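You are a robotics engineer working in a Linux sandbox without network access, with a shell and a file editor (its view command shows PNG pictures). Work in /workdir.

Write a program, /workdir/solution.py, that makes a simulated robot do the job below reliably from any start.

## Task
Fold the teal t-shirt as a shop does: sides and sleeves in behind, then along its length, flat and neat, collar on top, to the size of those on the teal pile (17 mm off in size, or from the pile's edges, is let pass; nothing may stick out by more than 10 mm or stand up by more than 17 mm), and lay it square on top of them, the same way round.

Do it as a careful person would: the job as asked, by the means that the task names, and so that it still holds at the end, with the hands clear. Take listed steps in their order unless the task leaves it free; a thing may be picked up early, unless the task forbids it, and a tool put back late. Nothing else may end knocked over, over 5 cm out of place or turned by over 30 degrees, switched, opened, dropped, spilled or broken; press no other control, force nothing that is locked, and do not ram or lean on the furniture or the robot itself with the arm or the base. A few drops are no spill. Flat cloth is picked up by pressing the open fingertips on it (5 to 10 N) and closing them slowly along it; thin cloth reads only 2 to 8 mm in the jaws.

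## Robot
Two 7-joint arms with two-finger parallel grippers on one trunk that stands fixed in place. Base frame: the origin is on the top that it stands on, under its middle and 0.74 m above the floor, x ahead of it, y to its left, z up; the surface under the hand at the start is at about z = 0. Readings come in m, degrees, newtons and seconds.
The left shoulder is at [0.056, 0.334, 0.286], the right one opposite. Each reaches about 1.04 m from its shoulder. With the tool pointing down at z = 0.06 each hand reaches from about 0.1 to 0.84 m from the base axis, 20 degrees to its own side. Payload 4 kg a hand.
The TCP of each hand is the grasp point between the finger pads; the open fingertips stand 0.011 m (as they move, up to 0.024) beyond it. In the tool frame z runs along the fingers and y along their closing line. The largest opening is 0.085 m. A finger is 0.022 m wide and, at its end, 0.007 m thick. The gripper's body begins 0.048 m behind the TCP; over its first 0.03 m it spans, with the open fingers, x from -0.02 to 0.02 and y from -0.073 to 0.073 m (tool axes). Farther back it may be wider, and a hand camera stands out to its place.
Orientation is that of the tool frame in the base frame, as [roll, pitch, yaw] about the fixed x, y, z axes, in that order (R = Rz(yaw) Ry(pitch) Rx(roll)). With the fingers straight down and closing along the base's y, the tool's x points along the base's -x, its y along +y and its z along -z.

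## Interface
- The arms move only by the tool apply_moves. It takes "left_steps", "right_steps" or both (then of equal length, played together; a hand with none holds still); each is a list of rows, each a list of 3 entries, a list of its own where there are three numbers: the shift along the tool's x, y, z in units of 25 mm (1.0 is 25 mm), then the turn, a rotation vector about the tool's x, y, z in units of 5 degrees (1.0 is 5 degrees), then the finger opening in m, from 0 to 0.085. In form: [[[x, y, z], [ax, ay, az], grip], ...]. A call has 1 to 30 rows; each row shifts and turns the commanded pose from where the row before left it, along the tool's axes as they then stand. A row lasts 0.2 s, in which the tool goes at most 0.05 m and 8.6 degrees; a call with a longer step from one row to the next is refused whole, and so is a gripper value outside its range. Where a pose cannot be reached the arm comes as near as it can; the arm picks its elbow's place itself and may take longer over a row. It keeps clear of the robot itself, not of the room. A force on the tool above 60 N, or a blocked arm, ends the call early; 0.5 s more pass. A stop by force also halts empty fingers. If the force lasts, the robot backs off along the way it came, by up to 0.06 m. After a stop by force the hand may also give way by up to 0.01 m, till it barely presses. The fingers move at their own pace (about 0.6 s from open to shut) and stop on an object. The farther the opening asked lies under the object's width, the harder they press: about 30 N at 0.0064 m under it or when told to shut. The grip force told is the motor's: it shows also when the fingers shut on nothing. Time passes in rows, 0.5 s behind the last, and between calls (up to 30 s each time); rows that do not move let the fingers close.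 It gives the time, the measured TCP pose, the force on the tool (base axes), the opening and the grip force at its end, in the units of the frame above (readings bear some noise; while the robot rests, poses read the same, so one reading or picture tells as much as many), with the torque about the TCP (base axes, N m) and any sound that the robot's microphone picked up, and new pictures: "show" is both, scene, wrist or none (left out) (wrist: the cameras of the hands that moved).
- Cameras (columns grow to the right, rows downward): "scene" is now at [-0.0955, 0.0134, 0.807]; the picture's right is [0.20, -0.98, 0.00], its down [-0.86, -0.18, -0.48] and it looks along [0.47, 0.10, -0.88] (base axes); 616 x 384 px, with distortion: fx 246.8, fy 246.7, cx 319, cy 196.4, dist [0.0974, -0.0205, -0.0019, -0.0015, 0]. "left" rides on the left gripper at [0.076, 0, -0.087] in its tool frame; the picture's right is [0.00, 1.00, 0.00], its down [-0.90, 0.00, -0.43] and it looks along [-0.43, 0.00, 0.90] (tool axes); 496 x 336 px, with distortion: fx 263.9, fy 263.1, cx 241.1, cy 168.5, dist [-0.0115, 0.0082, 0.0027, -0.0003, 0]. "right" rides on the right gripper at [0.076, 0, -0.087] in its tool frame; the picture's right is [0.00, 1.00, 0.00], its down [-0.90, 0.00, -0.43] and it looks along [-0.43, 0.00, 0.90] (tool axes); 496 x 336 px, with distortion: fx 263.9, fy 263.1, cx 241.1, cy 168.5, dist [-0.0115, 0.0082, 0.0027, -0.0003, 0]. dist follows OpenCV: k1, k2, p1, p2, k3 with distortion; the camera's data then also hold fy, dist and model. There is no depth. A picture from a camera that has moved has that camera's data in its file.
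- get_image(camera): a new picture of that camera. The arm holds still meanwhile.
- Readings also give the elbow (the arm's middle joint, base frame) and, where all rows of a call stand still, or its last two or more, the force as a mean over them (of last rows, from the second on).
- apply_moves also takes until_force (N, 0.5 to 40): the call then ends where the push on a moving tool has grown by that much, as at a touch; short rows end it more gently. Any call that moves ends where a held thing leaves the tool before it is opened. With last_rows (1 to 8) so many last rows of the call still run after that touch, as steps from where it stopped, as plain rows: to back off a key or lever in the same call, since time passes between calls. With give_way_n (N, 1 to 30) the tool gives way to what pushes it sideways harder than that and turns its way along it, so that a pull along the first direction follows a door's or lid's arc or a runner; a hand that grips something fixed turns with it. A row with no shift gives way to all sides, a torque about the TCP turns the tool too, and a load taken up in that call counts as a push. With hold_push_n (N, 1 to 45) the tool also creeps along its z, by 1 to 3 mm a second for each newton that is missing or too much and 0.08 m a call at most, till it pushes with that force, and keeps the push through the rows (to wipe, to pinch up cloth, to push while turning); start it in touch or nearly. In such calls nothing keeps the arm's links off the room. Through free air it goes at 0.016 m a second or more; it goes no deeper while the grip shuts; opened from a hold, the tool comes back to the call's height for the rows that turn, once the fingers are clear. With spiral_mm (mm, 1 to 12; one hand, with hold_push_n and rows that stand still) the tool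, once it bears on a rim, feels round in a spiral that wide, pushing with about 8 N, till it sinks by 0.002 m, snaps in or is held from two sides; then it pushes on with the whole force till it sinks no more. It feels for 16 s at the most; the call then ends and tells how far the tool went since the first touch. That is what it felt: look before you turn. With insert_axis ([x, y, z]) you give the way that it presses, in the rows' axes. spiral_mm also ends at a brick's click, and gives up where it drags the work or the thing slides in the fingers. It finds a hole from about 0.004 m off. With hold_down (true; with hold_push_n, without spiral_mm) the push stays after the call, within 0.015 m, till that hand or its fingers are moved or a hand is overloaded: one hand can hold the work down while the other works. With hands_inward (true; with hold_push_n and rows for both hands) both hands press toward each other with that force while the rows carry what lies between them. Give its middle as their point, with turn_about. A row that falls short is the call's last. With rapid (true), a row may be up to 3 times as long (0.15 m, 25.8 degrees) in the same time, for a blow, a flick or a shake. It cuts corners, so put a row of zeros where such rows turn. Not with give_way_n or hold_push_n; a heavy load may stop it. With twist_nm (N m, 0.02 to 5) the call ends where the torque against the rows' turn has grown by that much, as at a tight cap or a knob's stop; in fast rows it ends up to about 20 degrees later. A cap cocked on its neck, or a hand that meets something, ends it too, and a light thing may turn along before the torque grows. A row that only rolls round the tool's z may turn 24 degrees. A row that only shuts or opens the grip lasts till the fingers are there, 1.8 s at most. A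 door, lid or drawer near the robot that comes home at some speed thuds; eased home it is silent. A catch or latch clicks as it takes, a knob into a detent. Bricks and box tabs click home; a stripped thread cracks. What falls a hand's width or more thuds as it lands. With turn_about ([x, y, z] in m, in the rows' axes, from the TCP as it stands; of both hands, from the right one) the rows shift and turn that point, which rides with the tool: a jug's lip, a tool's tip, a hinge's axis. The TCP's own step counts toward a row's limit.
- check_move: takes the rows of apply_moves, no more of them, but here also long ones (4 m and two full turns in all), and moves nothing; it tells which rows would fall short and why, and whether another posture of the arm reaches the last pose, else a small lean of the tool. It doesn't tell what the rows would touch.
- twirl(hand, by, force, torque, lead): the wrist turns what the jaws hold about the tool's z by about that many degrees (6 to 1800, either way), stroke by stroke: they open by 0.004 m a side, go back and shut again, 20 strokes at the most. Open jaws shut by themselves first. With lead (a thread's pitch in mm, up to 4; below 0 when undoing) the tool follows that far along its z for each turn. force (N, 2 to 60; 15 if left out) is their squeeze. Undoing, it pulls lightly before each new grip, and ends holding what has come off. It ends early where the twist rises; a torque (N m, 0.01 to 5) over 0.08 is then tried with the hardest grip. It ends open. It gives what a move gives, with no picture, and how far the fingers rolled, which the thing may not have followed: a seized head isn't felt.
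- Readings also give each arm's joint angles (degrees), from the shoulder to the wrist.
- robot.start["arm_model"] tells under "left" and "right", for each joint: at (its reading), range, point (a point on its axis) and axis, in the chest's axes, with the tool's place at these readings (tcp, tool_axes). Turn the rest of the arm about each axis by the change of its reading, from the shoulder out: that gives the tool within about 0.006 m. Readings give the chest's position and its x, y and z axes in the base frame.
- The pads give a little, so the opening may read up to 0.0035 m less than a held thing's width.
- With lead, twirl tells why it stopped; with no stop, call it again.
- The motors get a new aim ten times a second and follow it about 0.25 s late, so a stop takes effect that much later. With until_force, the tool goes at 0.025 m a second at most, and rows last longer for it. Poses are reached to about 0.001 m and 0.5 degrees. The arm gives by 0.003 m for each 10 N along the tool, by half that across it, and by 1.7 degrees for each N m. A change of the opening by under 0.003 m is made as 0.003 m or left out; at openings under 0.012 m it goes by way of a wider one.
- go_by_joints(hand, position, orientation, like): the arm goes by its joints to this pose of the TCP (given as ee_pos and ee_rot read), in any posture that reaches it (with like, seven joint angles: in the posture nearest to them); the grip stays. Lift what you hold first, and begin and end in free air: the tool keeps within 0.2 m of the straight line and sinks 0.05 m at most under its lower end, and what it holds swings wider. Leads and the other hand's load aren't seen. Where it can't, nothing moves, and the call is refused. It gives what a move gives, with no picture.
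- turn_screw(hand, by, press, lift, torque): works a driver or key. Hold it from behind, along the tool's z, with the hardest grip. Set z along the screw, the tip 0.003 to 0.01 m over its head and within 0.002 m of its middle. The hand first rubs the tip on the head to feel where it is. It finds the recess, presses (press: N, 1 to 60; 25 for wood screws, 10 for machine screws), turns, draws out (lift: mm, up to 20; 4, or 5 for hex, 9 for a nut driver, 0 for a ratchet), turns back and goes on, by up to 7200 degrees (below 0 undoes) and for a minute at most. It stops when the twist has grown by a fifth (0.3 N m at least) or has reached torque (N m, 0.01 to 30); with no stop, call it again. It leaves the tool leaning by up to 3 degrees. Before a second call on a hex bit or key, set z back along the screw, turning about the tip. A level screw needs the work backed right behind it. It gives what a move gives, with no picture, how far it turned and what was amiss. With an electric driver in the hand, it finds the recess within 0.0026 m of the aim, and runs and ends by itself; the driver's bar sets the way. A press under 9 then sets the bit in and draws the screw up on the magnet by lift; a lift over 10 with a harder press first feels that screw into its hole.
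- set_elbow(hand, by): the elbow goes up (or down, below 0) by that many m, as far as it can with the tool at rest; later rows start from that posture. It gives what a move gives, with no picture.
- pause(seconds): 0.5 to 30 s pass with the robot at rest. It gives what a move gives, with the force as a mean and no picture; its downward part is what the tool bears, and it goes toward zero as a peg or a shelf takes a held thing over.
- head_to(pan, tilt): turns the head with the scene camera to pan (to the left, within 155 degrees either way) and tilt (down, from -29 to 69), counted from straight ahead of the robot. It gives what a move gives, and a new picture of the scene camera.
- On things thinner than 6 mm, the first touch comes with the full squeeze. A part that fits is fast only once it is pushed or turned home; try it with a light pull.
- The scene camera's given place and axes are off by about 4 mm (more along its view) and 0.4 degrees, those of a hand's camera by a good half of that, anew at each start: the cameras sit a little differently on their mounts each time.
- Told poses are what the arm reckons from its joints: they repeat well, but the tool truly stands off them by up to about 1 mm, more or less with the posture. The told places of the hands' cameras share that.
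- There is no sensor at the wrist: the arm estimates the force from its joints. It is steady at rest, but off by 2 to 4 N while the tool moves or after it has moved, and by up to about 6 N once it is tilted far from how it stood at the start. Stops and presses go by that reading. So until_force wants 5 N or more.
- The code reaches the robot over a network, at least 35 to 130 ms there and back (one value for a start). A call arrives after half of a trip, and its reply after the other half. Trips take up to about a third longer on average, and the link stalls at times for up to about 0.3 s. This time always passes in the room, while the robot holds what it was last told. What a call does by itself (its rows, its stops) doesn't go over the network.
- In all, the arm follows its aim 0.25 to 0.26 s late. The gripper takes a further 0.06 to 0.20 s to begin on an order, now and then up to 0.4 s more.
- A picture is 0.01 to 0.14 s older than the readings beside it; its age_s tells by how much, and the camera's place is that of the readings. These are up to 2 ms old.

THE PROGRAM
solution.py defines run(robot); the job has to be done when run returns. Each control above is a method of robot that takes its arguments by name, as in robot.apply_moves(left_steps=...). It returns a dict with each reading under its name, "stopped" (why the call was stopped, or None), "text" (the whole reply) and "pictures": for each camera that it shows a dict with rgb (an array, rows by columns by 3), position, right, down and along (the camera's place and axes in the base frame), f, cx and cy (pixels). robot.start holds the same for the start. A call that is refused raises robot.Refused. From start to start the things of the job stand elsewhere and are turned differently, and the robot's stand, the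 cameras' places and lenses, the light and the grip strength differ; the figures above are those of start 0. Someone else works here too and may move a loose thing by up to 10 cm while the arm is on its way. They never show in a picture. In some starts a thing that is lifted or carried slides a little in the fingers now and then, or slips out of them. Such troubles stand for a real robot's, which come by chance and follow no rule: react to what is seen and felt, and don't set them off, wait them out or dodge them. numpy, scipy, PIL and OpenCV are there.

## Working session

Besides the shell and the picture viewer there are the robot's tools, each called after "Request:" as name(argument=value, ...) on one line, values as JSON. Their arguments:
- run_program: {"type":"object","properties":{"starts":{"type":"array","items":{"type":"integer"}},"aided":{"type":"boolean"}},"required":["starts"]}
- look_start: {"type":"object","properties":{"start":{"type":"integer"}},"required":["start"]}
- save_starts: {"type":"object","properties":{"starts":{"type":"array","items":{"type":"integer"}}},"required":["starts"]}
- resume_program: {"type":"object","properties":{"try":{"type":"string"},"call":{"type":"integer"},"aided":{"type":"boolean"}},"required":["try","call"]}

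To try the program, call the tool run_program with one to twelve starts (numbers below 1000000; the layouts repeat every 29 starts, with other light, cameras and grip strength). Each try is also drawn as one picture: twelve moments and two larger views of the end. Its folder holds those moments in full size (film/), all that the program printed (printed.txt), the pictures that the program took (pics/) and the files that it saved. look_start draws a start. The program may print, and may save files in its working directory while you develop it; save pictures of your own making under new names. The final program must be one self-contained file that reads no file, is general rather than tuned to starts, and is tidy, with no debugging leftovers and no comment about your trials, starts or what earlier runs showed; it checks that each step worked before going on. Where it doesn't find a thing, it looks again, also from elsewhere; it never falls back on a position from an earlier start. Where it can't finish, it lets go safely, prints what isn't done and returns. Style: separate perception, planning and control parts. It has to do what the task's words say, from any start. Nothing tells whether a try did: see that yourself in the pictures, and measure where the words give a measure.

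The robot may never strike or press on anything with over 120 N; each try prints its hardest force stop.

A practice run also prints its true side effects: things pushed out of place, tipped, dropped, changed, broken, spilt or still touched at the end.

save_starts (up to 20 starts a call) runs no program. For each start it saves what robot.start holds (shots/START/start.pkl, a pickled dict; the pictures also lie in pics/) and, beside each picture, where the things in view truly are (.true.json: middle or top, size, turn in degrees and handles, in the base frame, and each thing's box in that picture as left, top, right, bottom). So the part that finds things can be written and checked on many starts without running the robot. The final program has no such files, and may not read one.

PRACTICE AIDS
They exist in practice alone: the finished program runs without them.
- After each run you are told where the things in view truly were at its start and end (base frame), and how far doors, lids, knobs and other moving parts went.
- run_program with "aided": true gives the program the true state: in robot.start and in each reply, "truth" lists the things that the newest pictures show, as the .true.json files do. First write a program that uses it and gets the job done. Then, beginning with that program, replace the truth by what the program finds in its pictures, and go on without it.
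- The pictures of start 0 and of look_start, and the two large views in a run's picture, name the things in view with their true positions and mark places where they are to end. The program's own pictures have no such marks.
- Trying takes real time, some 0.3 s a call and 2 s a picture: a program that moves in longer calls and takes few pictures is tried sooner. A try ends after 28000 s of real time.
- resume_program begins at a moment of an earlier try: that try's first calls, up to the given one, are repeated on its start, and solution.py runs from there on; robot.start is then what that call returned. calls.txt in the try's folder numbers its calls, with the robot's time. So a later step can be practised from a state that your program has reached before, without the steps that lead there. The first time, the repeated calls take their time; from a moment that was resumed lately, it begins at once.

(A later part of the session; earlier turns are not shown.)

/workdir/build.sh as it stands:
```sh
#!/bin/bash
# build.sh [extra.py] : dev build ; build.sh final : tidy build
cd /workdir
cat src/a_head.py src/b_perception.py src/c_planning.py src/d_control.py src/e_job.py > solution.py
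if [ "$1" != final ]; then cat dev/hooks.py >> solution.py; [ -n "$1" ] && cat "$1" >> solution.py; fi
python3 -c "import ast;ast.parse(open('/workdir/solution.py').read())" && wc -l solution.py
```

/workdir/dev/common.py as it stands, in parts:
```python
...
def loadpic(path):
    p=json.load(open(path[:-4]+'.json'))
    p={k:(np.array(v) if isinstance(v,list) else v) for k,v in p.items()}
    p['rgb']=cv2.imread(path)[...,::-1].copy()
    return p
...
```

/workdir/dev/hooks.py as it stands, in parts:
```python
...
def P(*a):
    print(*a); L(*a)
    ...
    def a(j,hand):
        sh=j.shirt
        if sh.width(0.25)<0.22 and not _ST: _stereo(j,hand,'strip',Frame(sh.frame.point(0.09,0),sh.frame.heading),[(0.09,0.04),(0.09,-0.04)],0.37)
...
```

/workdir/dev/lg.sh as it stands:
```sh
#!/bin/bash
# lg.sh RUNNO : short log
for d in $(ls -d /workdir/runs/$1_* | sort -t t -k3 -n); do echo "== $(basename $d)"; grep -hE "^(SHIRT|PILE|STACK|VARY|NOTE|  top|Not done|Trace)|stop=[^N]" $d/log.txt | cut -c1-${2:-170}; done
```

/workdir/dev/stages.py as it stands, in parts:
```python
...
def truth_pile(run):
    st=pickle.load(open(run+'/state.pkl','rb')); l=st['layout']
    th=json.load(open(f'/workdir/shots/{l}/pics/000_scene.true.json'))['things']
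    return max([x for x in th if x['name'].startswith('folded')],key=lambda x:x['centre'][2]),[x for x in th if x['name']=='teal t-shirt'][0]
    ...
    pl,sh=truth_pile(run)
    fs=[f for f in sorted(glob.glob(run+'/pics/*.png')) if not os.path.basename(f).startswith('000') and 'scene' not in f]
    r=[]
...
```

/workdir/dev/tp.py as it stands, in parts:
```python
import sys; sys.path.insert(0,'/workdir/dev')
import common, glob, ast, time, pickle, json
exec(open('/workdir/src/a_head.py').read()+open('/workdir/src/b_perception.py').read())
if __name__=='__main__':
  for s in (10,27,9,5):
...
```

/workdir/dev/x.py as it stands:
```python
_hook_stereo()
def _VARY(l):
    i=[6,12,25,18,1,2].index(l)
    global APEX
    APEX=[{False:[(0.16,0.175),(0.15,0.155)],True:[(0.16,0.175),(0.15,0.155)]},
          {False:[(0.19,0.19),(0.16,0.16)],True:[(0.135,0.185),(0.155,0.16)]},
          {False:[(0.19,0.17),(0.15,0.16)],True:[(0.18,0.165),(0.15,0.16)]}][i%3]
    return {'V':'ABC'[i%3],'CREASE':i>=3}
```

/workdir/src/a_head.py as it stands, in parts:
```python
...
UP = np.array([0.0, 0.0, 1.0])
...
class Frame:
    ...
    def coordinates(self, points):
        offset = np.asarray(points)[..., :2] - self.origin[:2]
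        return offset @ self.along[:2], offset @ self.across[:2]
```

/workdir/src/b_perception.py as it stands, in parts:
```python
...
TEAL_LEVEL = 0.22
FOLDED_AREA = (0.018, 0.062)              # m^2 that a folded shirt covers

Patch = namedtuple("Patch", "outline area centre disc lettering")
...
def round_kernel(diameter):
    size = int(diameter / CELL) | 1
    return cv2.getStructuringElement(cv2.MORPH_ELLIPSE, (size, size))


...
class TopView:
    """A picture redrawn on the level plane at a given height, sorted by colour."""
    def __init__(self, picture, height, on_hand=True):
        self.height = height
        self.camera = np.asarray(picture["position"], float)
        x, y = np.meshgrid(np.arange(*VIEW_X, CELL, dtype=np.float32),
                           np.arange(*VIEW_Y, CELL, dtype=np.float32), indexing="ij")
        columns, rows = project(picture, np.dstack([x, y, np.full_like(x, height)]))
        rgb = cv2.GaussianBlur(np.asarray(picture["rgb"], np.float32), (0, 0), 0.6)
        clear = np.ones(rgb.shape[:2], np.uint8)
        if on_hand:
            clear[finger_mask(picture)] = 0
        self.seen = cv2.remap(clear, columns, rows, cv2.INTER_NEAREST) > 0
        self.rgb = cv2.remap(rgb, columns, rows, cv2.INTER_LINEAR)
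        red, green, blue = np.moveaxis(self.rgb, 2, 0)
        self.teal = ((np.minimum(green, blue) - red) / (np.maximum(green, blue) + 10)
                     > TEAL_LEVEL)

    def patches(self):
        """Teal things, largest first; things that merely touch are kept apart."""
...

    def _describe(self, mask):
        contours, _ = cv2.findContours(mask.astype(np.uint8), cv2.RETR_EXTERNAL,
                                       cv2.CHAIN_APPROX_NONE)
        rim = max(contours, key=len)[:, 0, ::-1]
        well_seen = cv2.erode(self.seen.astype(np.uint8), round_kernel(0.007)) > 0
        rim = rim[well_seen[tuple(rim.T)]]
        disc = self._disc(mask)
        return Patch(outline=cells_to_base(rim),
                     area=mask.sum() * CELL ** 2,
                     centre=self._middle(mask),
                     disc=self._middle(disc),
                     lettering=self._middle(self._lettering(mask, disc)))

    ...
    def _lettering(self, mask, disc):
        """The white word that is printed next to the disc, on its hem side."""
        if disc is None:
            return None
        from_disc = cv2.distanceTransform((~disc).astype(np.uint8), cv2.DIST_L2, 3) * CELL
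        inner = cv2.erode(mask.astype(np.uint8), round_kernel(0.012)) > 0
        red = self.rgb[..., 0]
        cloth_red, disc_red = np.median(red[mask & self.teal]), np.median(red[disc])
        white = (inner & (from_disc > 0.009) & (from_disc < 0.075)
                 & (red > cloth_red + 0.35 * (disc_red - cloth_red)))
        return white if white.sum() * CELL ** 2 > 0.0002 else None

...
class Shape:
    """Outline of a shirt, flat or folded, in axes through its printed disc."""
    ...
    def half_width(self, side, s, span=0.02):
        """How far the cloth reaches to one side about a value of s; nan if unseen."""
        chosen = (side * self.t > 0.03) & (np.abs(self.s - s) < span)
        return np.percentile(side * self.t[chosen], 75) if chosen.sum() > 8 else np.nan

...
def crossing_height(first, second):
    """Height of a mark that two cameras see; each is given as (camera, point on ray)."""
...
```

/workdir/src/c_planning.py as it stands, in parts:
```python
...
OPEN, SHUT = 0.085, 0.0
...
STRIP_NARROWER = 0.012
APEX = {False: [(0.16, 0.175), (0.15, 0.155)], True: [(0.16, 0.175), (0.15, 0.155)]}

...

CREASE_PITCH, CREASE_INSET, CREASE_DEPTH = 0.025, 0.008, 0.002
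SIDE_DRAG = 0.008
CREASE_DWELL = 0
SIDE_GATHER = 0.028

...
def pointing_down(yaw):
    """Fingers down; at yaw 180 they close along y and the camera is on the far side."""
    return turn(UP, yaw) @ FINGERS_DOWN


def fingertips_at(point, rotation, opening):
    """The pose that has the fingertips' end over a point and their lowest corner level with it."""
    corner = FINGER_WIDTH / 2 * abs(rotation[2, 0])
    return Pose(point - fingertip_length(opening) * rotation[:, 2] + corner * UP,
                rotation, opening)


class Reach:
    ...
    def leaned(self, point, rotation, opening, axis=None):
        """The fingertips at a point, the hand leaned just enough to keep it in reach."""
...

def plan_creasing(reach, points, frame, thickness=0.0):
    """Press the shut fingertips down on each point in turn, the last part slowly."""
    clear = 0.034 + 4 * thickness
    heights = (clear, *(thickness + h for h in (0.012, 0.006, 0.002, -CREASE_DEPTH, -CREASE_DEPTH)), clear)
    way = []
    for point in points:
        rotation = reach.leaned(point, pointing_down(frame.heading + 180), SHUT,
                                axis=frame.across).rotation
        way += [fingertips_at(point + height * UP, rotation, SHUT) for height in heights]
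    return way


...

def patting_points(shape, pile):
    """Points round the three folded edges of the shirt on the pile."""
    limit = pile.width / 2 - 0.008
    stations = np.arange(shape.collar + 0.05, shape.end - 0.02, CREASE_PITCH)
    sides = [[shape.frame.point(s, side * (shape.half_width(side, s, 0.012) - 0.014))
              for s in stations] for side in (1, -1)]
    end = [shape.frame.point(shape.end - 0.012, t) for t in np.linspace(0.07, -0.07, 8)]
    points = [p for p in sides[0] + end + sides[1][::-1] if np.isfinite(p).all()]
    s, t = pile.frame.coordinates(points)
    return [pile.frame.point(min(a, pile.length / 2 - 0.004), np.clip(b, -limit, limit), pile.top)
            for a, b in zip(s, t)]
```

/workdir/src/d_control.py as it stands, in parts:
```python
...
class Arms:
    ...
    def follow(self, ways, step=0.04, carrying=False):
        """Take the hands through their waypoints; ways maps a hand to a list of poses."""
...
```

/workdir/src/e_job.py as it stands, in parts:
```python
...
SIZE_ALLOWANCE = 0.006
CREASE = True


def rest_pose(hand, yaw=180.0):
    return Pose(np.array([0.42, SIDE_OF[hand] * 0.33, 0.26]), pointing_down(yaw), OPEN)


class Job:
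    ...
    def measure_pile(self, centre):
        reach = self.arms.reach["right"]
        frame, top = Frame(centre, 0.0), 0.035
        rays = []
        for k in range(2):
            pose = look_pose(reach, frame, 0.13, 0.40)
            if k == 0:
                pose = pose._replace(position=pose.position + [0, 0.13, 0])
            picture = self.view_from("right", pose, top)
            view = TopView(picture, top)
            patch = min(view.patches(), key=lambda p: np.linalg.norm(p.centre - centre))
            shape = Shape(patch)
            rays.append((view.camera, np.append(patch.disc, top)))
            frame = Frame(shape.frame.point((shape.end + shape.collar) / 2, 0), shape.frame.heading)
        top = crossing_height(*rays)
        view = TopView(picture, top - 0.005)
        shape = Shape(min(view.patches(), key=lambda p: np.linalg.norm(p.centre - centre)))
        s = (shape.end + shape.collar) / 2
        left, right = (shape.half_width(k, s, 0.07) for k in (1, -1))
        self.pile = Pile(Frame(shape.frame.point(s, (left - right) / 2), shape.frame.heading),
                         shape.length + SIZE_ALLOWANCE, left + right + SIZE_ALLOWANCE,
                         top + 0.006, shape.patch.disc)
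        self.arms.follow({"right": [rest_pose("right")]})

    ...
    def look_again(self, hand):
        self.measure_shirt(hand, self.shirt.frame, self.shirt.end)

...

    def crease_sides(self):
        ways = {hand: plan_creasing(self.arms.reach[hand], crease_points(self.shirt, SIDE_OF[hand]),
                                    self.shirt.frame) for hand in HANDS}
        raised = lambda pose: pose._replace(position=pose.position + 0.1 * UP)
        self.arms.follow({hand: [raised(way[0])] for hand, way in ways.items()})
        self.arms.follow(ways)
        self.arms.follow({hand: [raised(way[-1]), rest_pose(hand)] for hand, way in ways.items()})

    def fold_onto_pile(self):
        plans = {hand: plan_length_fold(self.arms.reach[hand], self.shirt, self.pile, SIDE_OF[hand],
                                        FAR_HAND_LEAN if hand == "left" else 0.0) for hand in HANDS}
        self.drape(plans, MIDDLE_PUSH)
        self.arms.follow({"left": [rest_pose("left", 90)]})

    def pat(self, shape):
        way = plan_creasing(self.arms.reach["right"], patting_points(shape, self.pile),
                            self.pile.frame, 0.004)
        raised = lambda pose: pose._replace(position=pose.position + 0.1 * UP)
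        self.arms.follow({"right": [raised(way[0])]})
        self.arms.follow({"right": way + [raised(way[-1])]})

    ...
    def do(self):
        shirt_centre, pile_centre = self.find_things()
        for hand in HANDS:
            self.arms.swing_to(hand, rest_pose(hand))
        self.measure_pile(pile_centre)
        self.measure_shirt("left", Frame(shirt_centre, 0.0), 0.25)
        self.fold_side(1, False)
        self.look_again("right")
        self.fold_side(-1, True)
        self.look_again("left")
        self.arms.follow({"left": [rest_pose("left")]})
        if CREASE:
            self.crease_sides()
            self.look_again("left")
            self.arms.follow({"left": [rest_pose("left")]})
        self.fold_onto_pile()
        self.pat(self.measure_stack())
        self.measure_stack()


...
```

View /workdir/viz/a.png

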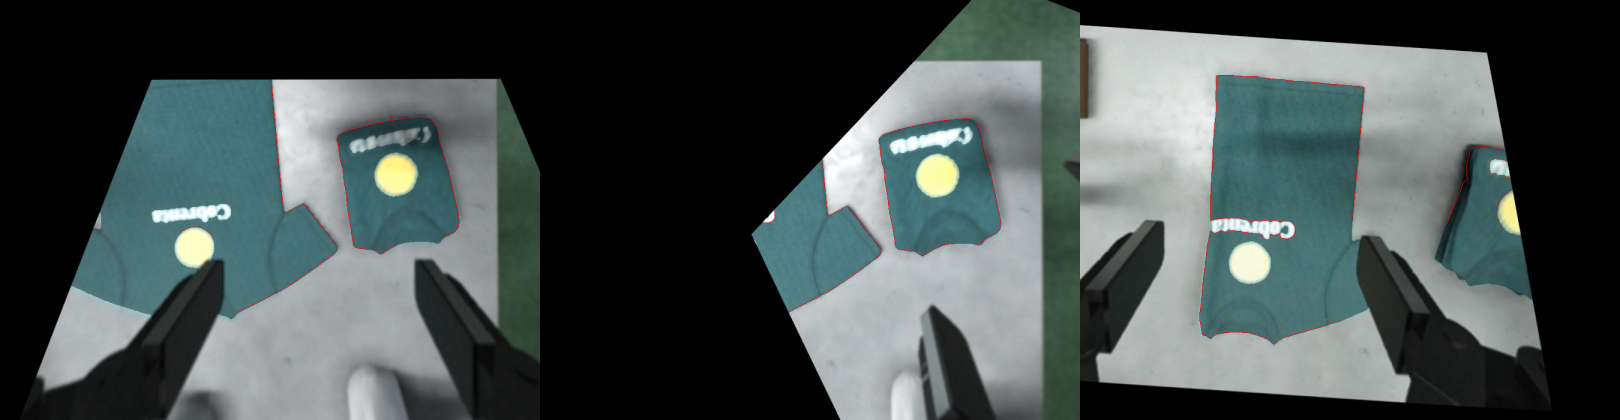

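```bash
cd /workdir && dev/lg.sh 023 150; python3 dev/hms.py 024 1 12 2 6 && python3 -c "
from PIL import Image; m=Image.open('/workdir/viz/a.png'); print(m.size)"
```

```text
== 023_start1
VARY {'CREASE_DEPTH': 0.001, 'CREASE_INSET': 0.008, 'CREASE_DWELL': 5}
PILE [ 0.3845 -0.3527  0.    ] 0.9 0.224 x 0.186 top 0.041
SHIRT disc [321, 37] hd 2.1 col -135 len 444 L 140 nan nan nan 165 165 165 R 129 nan nan nan 165 165 165 top 0.008
SHIRT disc [320, 46] hd 2.8 col -131 len 441 L 91 89 87 84 81 84 86 R 135 nan nan nan 169 170 149 top 0.022
SHIRT disc [313, 39] hd 1.2 col -126 len 438 L 86 88 87 85 85 92 92 R 91 88 85 83 90 93 88 top 0.024
SHIRT disc [314, 39] hd 2.8 col -124 len 433 L 89 90 87 86 81 88 84 R 92 91 90 90 98 102 86 top 0.021
STACK s -109..115 t -98..101 disc 9 5 dh 0.4 | disc [393, -348] hd 1.4 col -117 len 221 L 97 91 88 74 R 98 97 93 82
  top 81 corners [(-79, -52), (-86, 57), (-22, -24), (-42, 44)]
== 023_start2
VARY {'CREASE_DEPTH': 0.005, 'CREASE_INSET': 0.008, 'CREASE_DWELL': 5}
PILE [ 0.506  -0.3353  0.    ] 1.5 0.226 x 0.187 top 0.047
SHIRT disc [315, -14] hd 5.3 col -137 len 448 L 142 nan nan nan 166 166 166 R 123 nan nan nan 166 166 166 top 0.01
SHIRT disc [309, -7] hd 5.8 col -133 len 450 L 94 94 90 88 88 89 91 R 139 nan nan nan 170 171 172 top 0.021
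SHIRT disc [305, -11] hd 4.2 col -121 len 438 L 87 89 90 91 93 95 93 R 94 92 88 86 87 90 91 top 0.031
SHIRT disc [308, -9] hd 4.4 col -122 len 435 L 91 90 90 93 93 95 91 R 97 95 91 90 91 93 89 top 0.029
STACK s -111..119 t -106..113 disc 12 0 dh -3.9 | disc [517, -335] hd -2.4 col -125 len 232 L 93 109 96 83 R 106 109 90 85
  top 85 corners [(-80, -76), (-52, 81), (-11, 30), (-21, 35)]
== 023_start6
VARY {'CREASE_DEPTH': 0.001, 'CREASE_INSET': 0.003, 'CREASE_DWELL': 0}
PILE [ 0.3864 -0.3771  0.    ] 4.0 0.224 x 0.186 top 0.041
SHIRT disc [310, 19] hd -0.2 col -134 len 439 L 127 nan nan nan 163 163 143 R 141 nan nan nan 163 163 144 top 0.008
SHIRT disc [305, 21] hd -0.1 col -129 len 438 L 94 92 89 90 90 90 90 R 136 nan nan 164 165 165 146 top 0.023
SHIRT disc [305, 15] hd -1.1 col -126 len 433 L 94 95 94 94 97 99 92 R 88 84 81 83 87 88 85 top 0.024
SHIRT disc [306, 14] hd -0.8 col -127 len 429 L 94 95 95 96 98 100 R 87 86 85 85 88 90 top 0.02
STACK s -118..113 t -103..112 disc 4 -5 dh -0.4 | disc [390, -382] hd 3.5 col -121 len 229 L 105 113 99 90 R 97 93 88 83
  top 80 corners [(-82, -60), (-54, 105), (-42, -14), (-52, 33)]
== 023_start12
VARY {'CREASE_DEPTH': 0.005, 'CREASE_INSET': 0.003, 'CREASE_DWELL': 0}
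PILE [ 0.4172 -0.3731  0.    ] 10.3 0.223 x 0.185 top 0.042
SHIRT disc [311, 1] hd 2.2 col -135 len 442 L 139 nan nan nan 163 163 155 R 125 nan nan nan 164 164 164 top 0.008
SHIRT disc [316, 5] hd 3.0 col -130 len 440 L 94 93 90 88 87 88 90 R 134 nan nan 165 166 167 146 top 0.021
SHIRT disc [304, 1] hd 1.4 col -122 len 433 L 92 91 93 92 93 95 88 R 86 86 83 83 86 87 85 top 0.028
SHIRT disc [305, 5] hd 1.4 col -124 len 431 L 94 92 92 92 93 95 84 R 89 87 86 86 90 90 82 top 0.025
STACK s -106..115 t -94..109 disc 10 -3 dh -2.8 | disc [428, -374] hd 7.4 col -113 len 217 L 105 100 97 R 94 91 86
  top 90 corners [(-92, -56), (-58, 47), (-22, 52), (-43, 12)]
== 023_start18
VARY {'CREASE_DEPTH': 0.005, 'CREASE_INSET': 0.012, 'CREASE_DWELL': 0}
PILE [ 0.3914 -0.3984  0.    ] -12.1 0.224 x 0.186 top 0.042
SHIRT disc [316, 3] hd -3.9 col -132 len 440 L 126 nan nan nan 163 163 144 R 139 nan nan nan 164 164 145 top 0.008
SHIRT disc [310, 16] hd -3.6 col -130 len 441 L 85 85 82 83 82 82 84 R 143 nan nan nan 165 165 147 top 0.019
SHIRT disc [308, 7] hd -4.7 col -123 len 434 L 74 77 79 82 85 86 83 R 100 97 93 93 95 97 92 top 0.024
SHIRT disc [310, 6] hd -4.3 col -127 len 435 L 75 77 81 83 84 85 82 R 102 98 95 96 98 99 93 top 0.021
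STACK s -113..110 t -98..98 disc 3 13 dh 2.0 | disc [397, -386] hd -10.2 col -117 len 223 L 86 81 77 67 R 108 106 100 83
  top 83 corners [(-87, -47), (-71, 30), (-33, -13), (-47, 27)]
== 023_start25
VARY {'CREASE_DEPTH': 0.001, 'CREASE_INSET': 0.012, 'CREASE_DWELL': 0}
PILE [ 0.4335 -0.3702  0.    ] 11.2 0.234 x 0.195 top 0.024
SHIRT disc [322, -8] hd 5.1 col -138 len 448 L 150 nan nan nan 166 166 166 R nan nan nan nan 167 167 167 top 0.008
SHIRT disc [312, -3] hd 6.8 col -126 len 441 L 94 92 87 84 86 86 90 R 138 nan nan 164 166 167 146 top 0.022
SHIRT disc [311, -8] hd 5.0 col -126 len 444 L 91 93 92 91 94 97 102 R 103 97 93 92 98 101 103 top 0.025
SHIRT disc [312, -7] hd 4.9 col -127 len 439 L 91 94 93 93 96 97 96 R 103 104 97 96 99 102 101 top 0.025
STACK s -127..116 t -106..124 disc -6 8 dh -2.5 | disc [426, -363] hd 8.7 col -122 len 244 L 112 107 99 91 R 113 114 106 97
  top 79 corners [(-71, -99), (-54, 75), (-65, -2), (-56, 12)]
(2094, 1410)
```

View /workdir/viz/a.png

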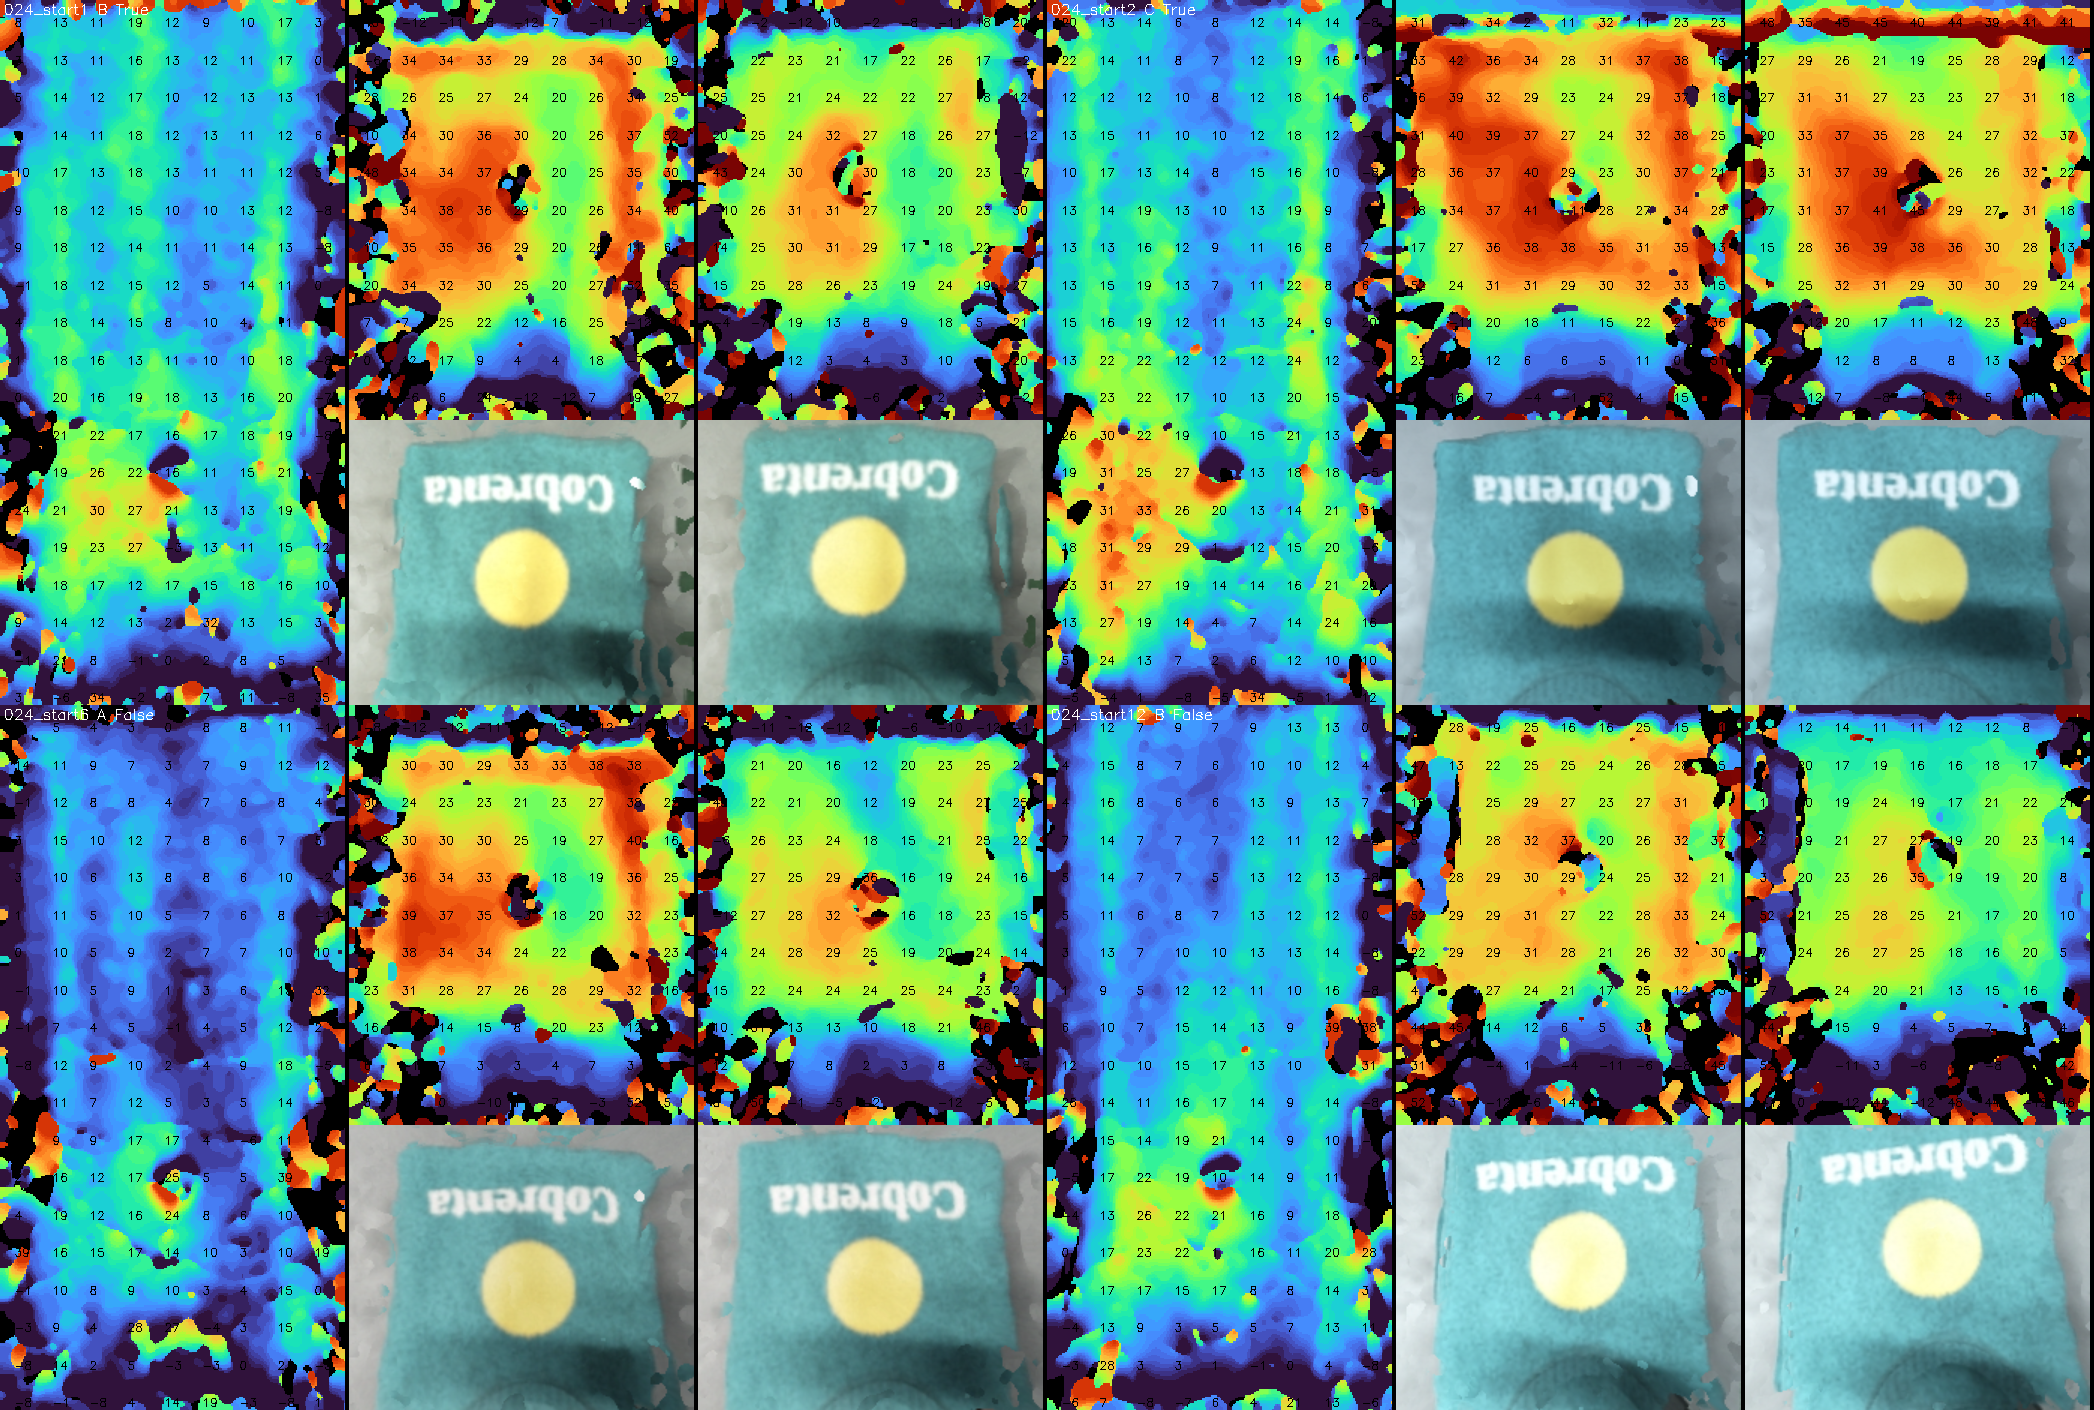

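```bash
cd /workdir && python3 - <<'E'
import re
s=open('src/b_perception.py').read()
s=s.replace('''FOLDED_AREA = (0.018, 0.062)              # m^2 that a folded shirt covers
''','')
s=s.replace('''        self.teal = ((np.minimum(green, blue) - red) / (np.maximum(green, blue) + 10)
                     > TEAL_LEVEL)
''','''        self.tint = (np.minimum(green, blue) - red) / (np.maximum(green, blue) + 10)
        self.teal = self.tint > TEAL_LEVEL
''')
s=s.replace('''    def _describe(self, mask):
        contours''','''    def _describe(self, mask):
        mask = ndimage.binary_fill_holes(
            cv2.morphologyEx(mask.astype(np.uint8), cv2.MORPH_CLOSE, round_kernel(0.03)))
        contours''')
s=s.replace('''        red = self.rgb[..., 0]
        cloth_red, disc_red = np.median(red[mask & self.teal]), np.median(red[disc])
        white = (inner & (from_disc > 0.009) & (from_disc < 0.075)
                 & (red > cloth_red + 0.35 * (disc_red - cloth_red)))
''','''        white = (inner & (from_disc > 0.009) & (from_disc < 0.075)
                 & (self.tint < 0.55 * np.median(self.tint[mask & self.teal])))
''')
open('src/b_perception.py','w').write(s)
E
cat > dev/tp2.py <<'E'
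import sys; sys.path.insert(0,'/workdir/dev')
from tp import *
import common, os
from multiprocessing import Pool
def one(run):
    out=[]
    try: st=pickle.load(open(run+'/state.pkl','rb'))
    except Exception: return ''
    l=st['layout']; th=json.load(open(f'/workdir/shots/{l}/pics/000_scene.true.json'))['things']
    pl=max([x for x in th if x['name'].startswith('folded')],key=lambda x:x['centre'][2])
    fs=[f for f in sorted(glob.glob(run+'/pics/*.png')) if not os.path.basename(f).startswith('000') and 'scene' not in f]
    rays=[]
    for f in fs[:2]:
        v=TopView(common.loadpic(f),0.035); p=min(v.patches(),key=lambda p:np.linalg.norm(p.centre-pl['centre'][:2]))
        try:
            sh=Shape(p); w=p.lettering-p.disc; out.append('%5.1f/%5.1f'%(np.degrees(np.arctan2(w[1],w[0]))-(pl['yaw']-90),sh.frame.heading-(pl['yaw']-90))); rays.append((v.camera,np.append(p.disc,0.035)))
        except Failure as e: out.append(str(e))
    if len(rays)==2: out.append('h %.4f base %.3f'%(crossing_height(*rays),np.linalg.norm(rays[0][0]-rays[1][0])))
    for f in fs[2:5]:
        v=TopView(common.loadpic(f),0.004); p=v.patches()[0]
        try: sh=Shape(p); w=p.lettering-p.disc; out.append('[%5.1f %.0f %.0f]'%(np.degrees(np.arctan2(w[1],w[0]))-sh.frame.heading,sh.half_width(1,0.05)*1e3,sh.half_width(1,0.25)*1e3))
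        except Failure as e: out.append(str(e))
    return os.path.basename(run)+' '+' '.join(out)
if __name__=='__main__':
    runs=sorted(sum([glob.glob(f'/workdir/runs/{a}_*') for a in sys.argv[1:]],[]))
    with Pool(4) as P:
        for r in P.map(one,runs): print(r)
E
nproc; time python3 dev/tp2.py 021 024
```

```text
2
021_start1  -3.2/  0.2  -1.0/ -0.2 h 0.0364 base 0.124 [ -0.2 nan 165] [ -1.5 87 87] [  2.8 84 91]
021_start10   0.2/  0.5  -0.7/ -0.0 h 0.0269 base 0.075 [  0.5 nan 165] [ -1.7 88 88] [  2.1 99 101]
021_start11  -2.2/  1.3  -1.1/  0.6 h 0.0350 base 0.086 [ -0.6 nan 162] [ -3.1 81 82] [  0.3 88 95]
021_start12   2.9/  0.9   1.1/  0.3 h 0.0338 base 0.094 [ -0.1 nan 163] [ -1.1 87 85] [  1.7 91 91]
021_start17  -1.8/  0.7  -0.9/  0.4 h 0.0330 base 0.140 [ -0.5 nan 164] [  0.5 87 89] [ -0.2 85 88]
021_start18  -1.3/ -0.2  -0.1/ -0.1 h 0.0358 base 0.151 [ -1.5 nan 163] [  0.7 83 83] [  0.0 79 86]
021_start2   0.7/  0.7   1.9/  0.4 h 0.0400 base 0.114 [ -0.0 nan 166] [ -0.7 89 88] [  1.5 93 96]
021_start21  -3.1/  0.3  -1.7/  0.1 h 0.0355 base 0.128 [ -0.8 nan 165] [ -2.3 81 82] [  0.2 80 84]
021_start24  -0.1/  1.3   0.1/  0.7 h 0.0284 base 0.085 [  0.2 nan 166] [ -1.9 88 87] [  1.9 98 101]
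021_start25   0.8/  1.4  -0.0/  1.1 h 0.0193 base 0.062 [  0.6 nan 166] [ -0.6 87 89] [ -1.3 89 90]
021_start3  -2.5/  0.3  -1.4/ -0.2 h 0.0322 base 0.115 [ -0.9 nan 164] [ -1.4 87 87] [  4.1 100 105]
021_start6  -2.2/  0.3  -0.4/ -0.0 h 0.0346 base 0.110 [  0.1 nan 163] [ -1.2 88 90] [ -0.5 91 93]
024_start1  -3.2/  0.1  -1.2/ -0.0 h 0.0352 base 0.123 [  0.1 nan 165] [ -2.7 79 78] [  2.4 82 89]
024_start12   2.8/  0.8   1.1/  0.3 h 0.0365 base 0.093 [ -0.1 nan 163] [ -1.5 81 78] [  2.2 85 89]
024_start18  -1.4/ -0.1  -0.1/ -0.1 h 0.0347 base 0.152 [ -1.3 nan 162] [ -4.2 71 75]
024_start2   0.9/  0.8   2.1/  0.5 h 0.0410 base 0.108 [  0.1 nan 166] [ -1.5 84 83] [  4.3 98 104]
024_start25   0.2/  1.4   0.0/  1.1 h 0.0164 base 0.064 [  0.8 nan 166] [ -2.0 87 87] [  5.1 97 98]
024_start6  -2.1/  0.3  -0.3/ -0.1 h 0.0342 base 0.111 [  0.2 nan 163] [ -1.4 82 83] [  2.7 86 90]
real	0m27.427s
user	0m50.140s
sys	0m1.155s
```

```bash
cd /workdir && python3 - <<'E'
s=open('src/c_planning.py').read()
s=s.replace('''APEX = {False: [(0.16, 0.175), (0.15, 0.155)], True: [(0.16, 0.175), (0.15, 0.155)]}''','''APEX = {False: [(0.19, 0.19), (0.16, 0.16)], True: [(0.135, 0.185), (0.155, 0.16)]}''')
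i=s.index('def plan_creasing')
s=s[:i]+'''def patting_points(shape, pile):
    """Points on the folded edges and the chest, taken in turn so that the pulls cancel."""
    sides = [(s, side * (shape.half_width(side, s, 0.012) - PAT_INSET))
             for s in np.arange(shape.collar + 0.06, shape.end - 0.02, PAT_PITCH)
             for side in (1, -1)]
    middle = (shape.half_width(1, 0.0) - shape.half_width(-1, 0.0)) / 2
    end = [(shape.end - PAT_INSET, middle + side * t)
           for t in (0.06, 0.036, 0.012) for side in (1, -1)]
    chest = [(s, middle + t) for s in (0.02, -0.01, -0.04) for t in (0.045, 0.01)]
    points = [shape.frame.point(s, t) for s, t in sides + end + chest if np.isfinite(t)]
    limits = np.array([pile.length, pile.width]) / 2 - 0.008
    on_pile = np.clip(np.transpose(pile.frame.coordinates(points)), -limits, limits)
    return [pile.frame.point(s, t, pile.top) for s, t in on_pile]


def plan_patting(reach, points, frame):
    """Press the shut fingertips down on each point in turn, the last part slowly."""
    way = []
    for point in points:
        rotation = reach.leaned(point, pointing_down(frame.heading + 180), SHUT).rotation
        way += [fingertips_at(point + height * UP, rotation, SHUT) for height in PAT_HEIGHTS]
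    return way


'''
s=s.replace('''CREASE_PITCH, CREASE_INSET, CREASE_DEPTH = 0.025, 0.008, 0.002
''','''PAT_PITCH, PAT_INSET = 0.028, 0.013
PAT_HEIGHTS = (0.05, 0.016, 0.010, 0.006, 0.003, 0.003, 0.05)     # m over the pile
''').replace('CREASE_DWELL = 0\n','')
open('src/c_planning.py','w').write(s)
s=open('src/e_job.py').read()
i=s.index('    def crease_sides'); j=s.index('    def fold_onto_pile')
s=s[:i]+s[j:]
s=s.replace('''        if CREASE:
            self.crease_sides()
            self.look_again("left")
            self.arms.follow({"left": [rest_pose("left")]})
''','').replace('CREASE = True\n','')
s=s.replace('''        way = plan_creasing(self.arms.reach["right"], patting_points(shape, self.pile),
                            self.pile.frame, 0.004)''','''        way = plan_patting(self.arms.reach["right"], patting_points(shape, self.pile),
                           self.pile.frame)''')
s=s.replace('''            if k == 0:
                pose = pose._replace(position=pose.position + [0, 0.13, 0])
''','''            if k == 0:
                pose = pose._replace(position=pose.position + [0, 0.15, 0])
''')
s=s.replace('''(shape.end + shape.collar) / 2, 0), shape.frame.heading)
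        top''','''(shape.end + shape.collar) / 2, 0), 0.0)
        top''')
open('src/e_job.py','w').write(s)
E
echo "" > dev/x.py; ./build.sh dev/x.py
```

```text
731 solution.py
```

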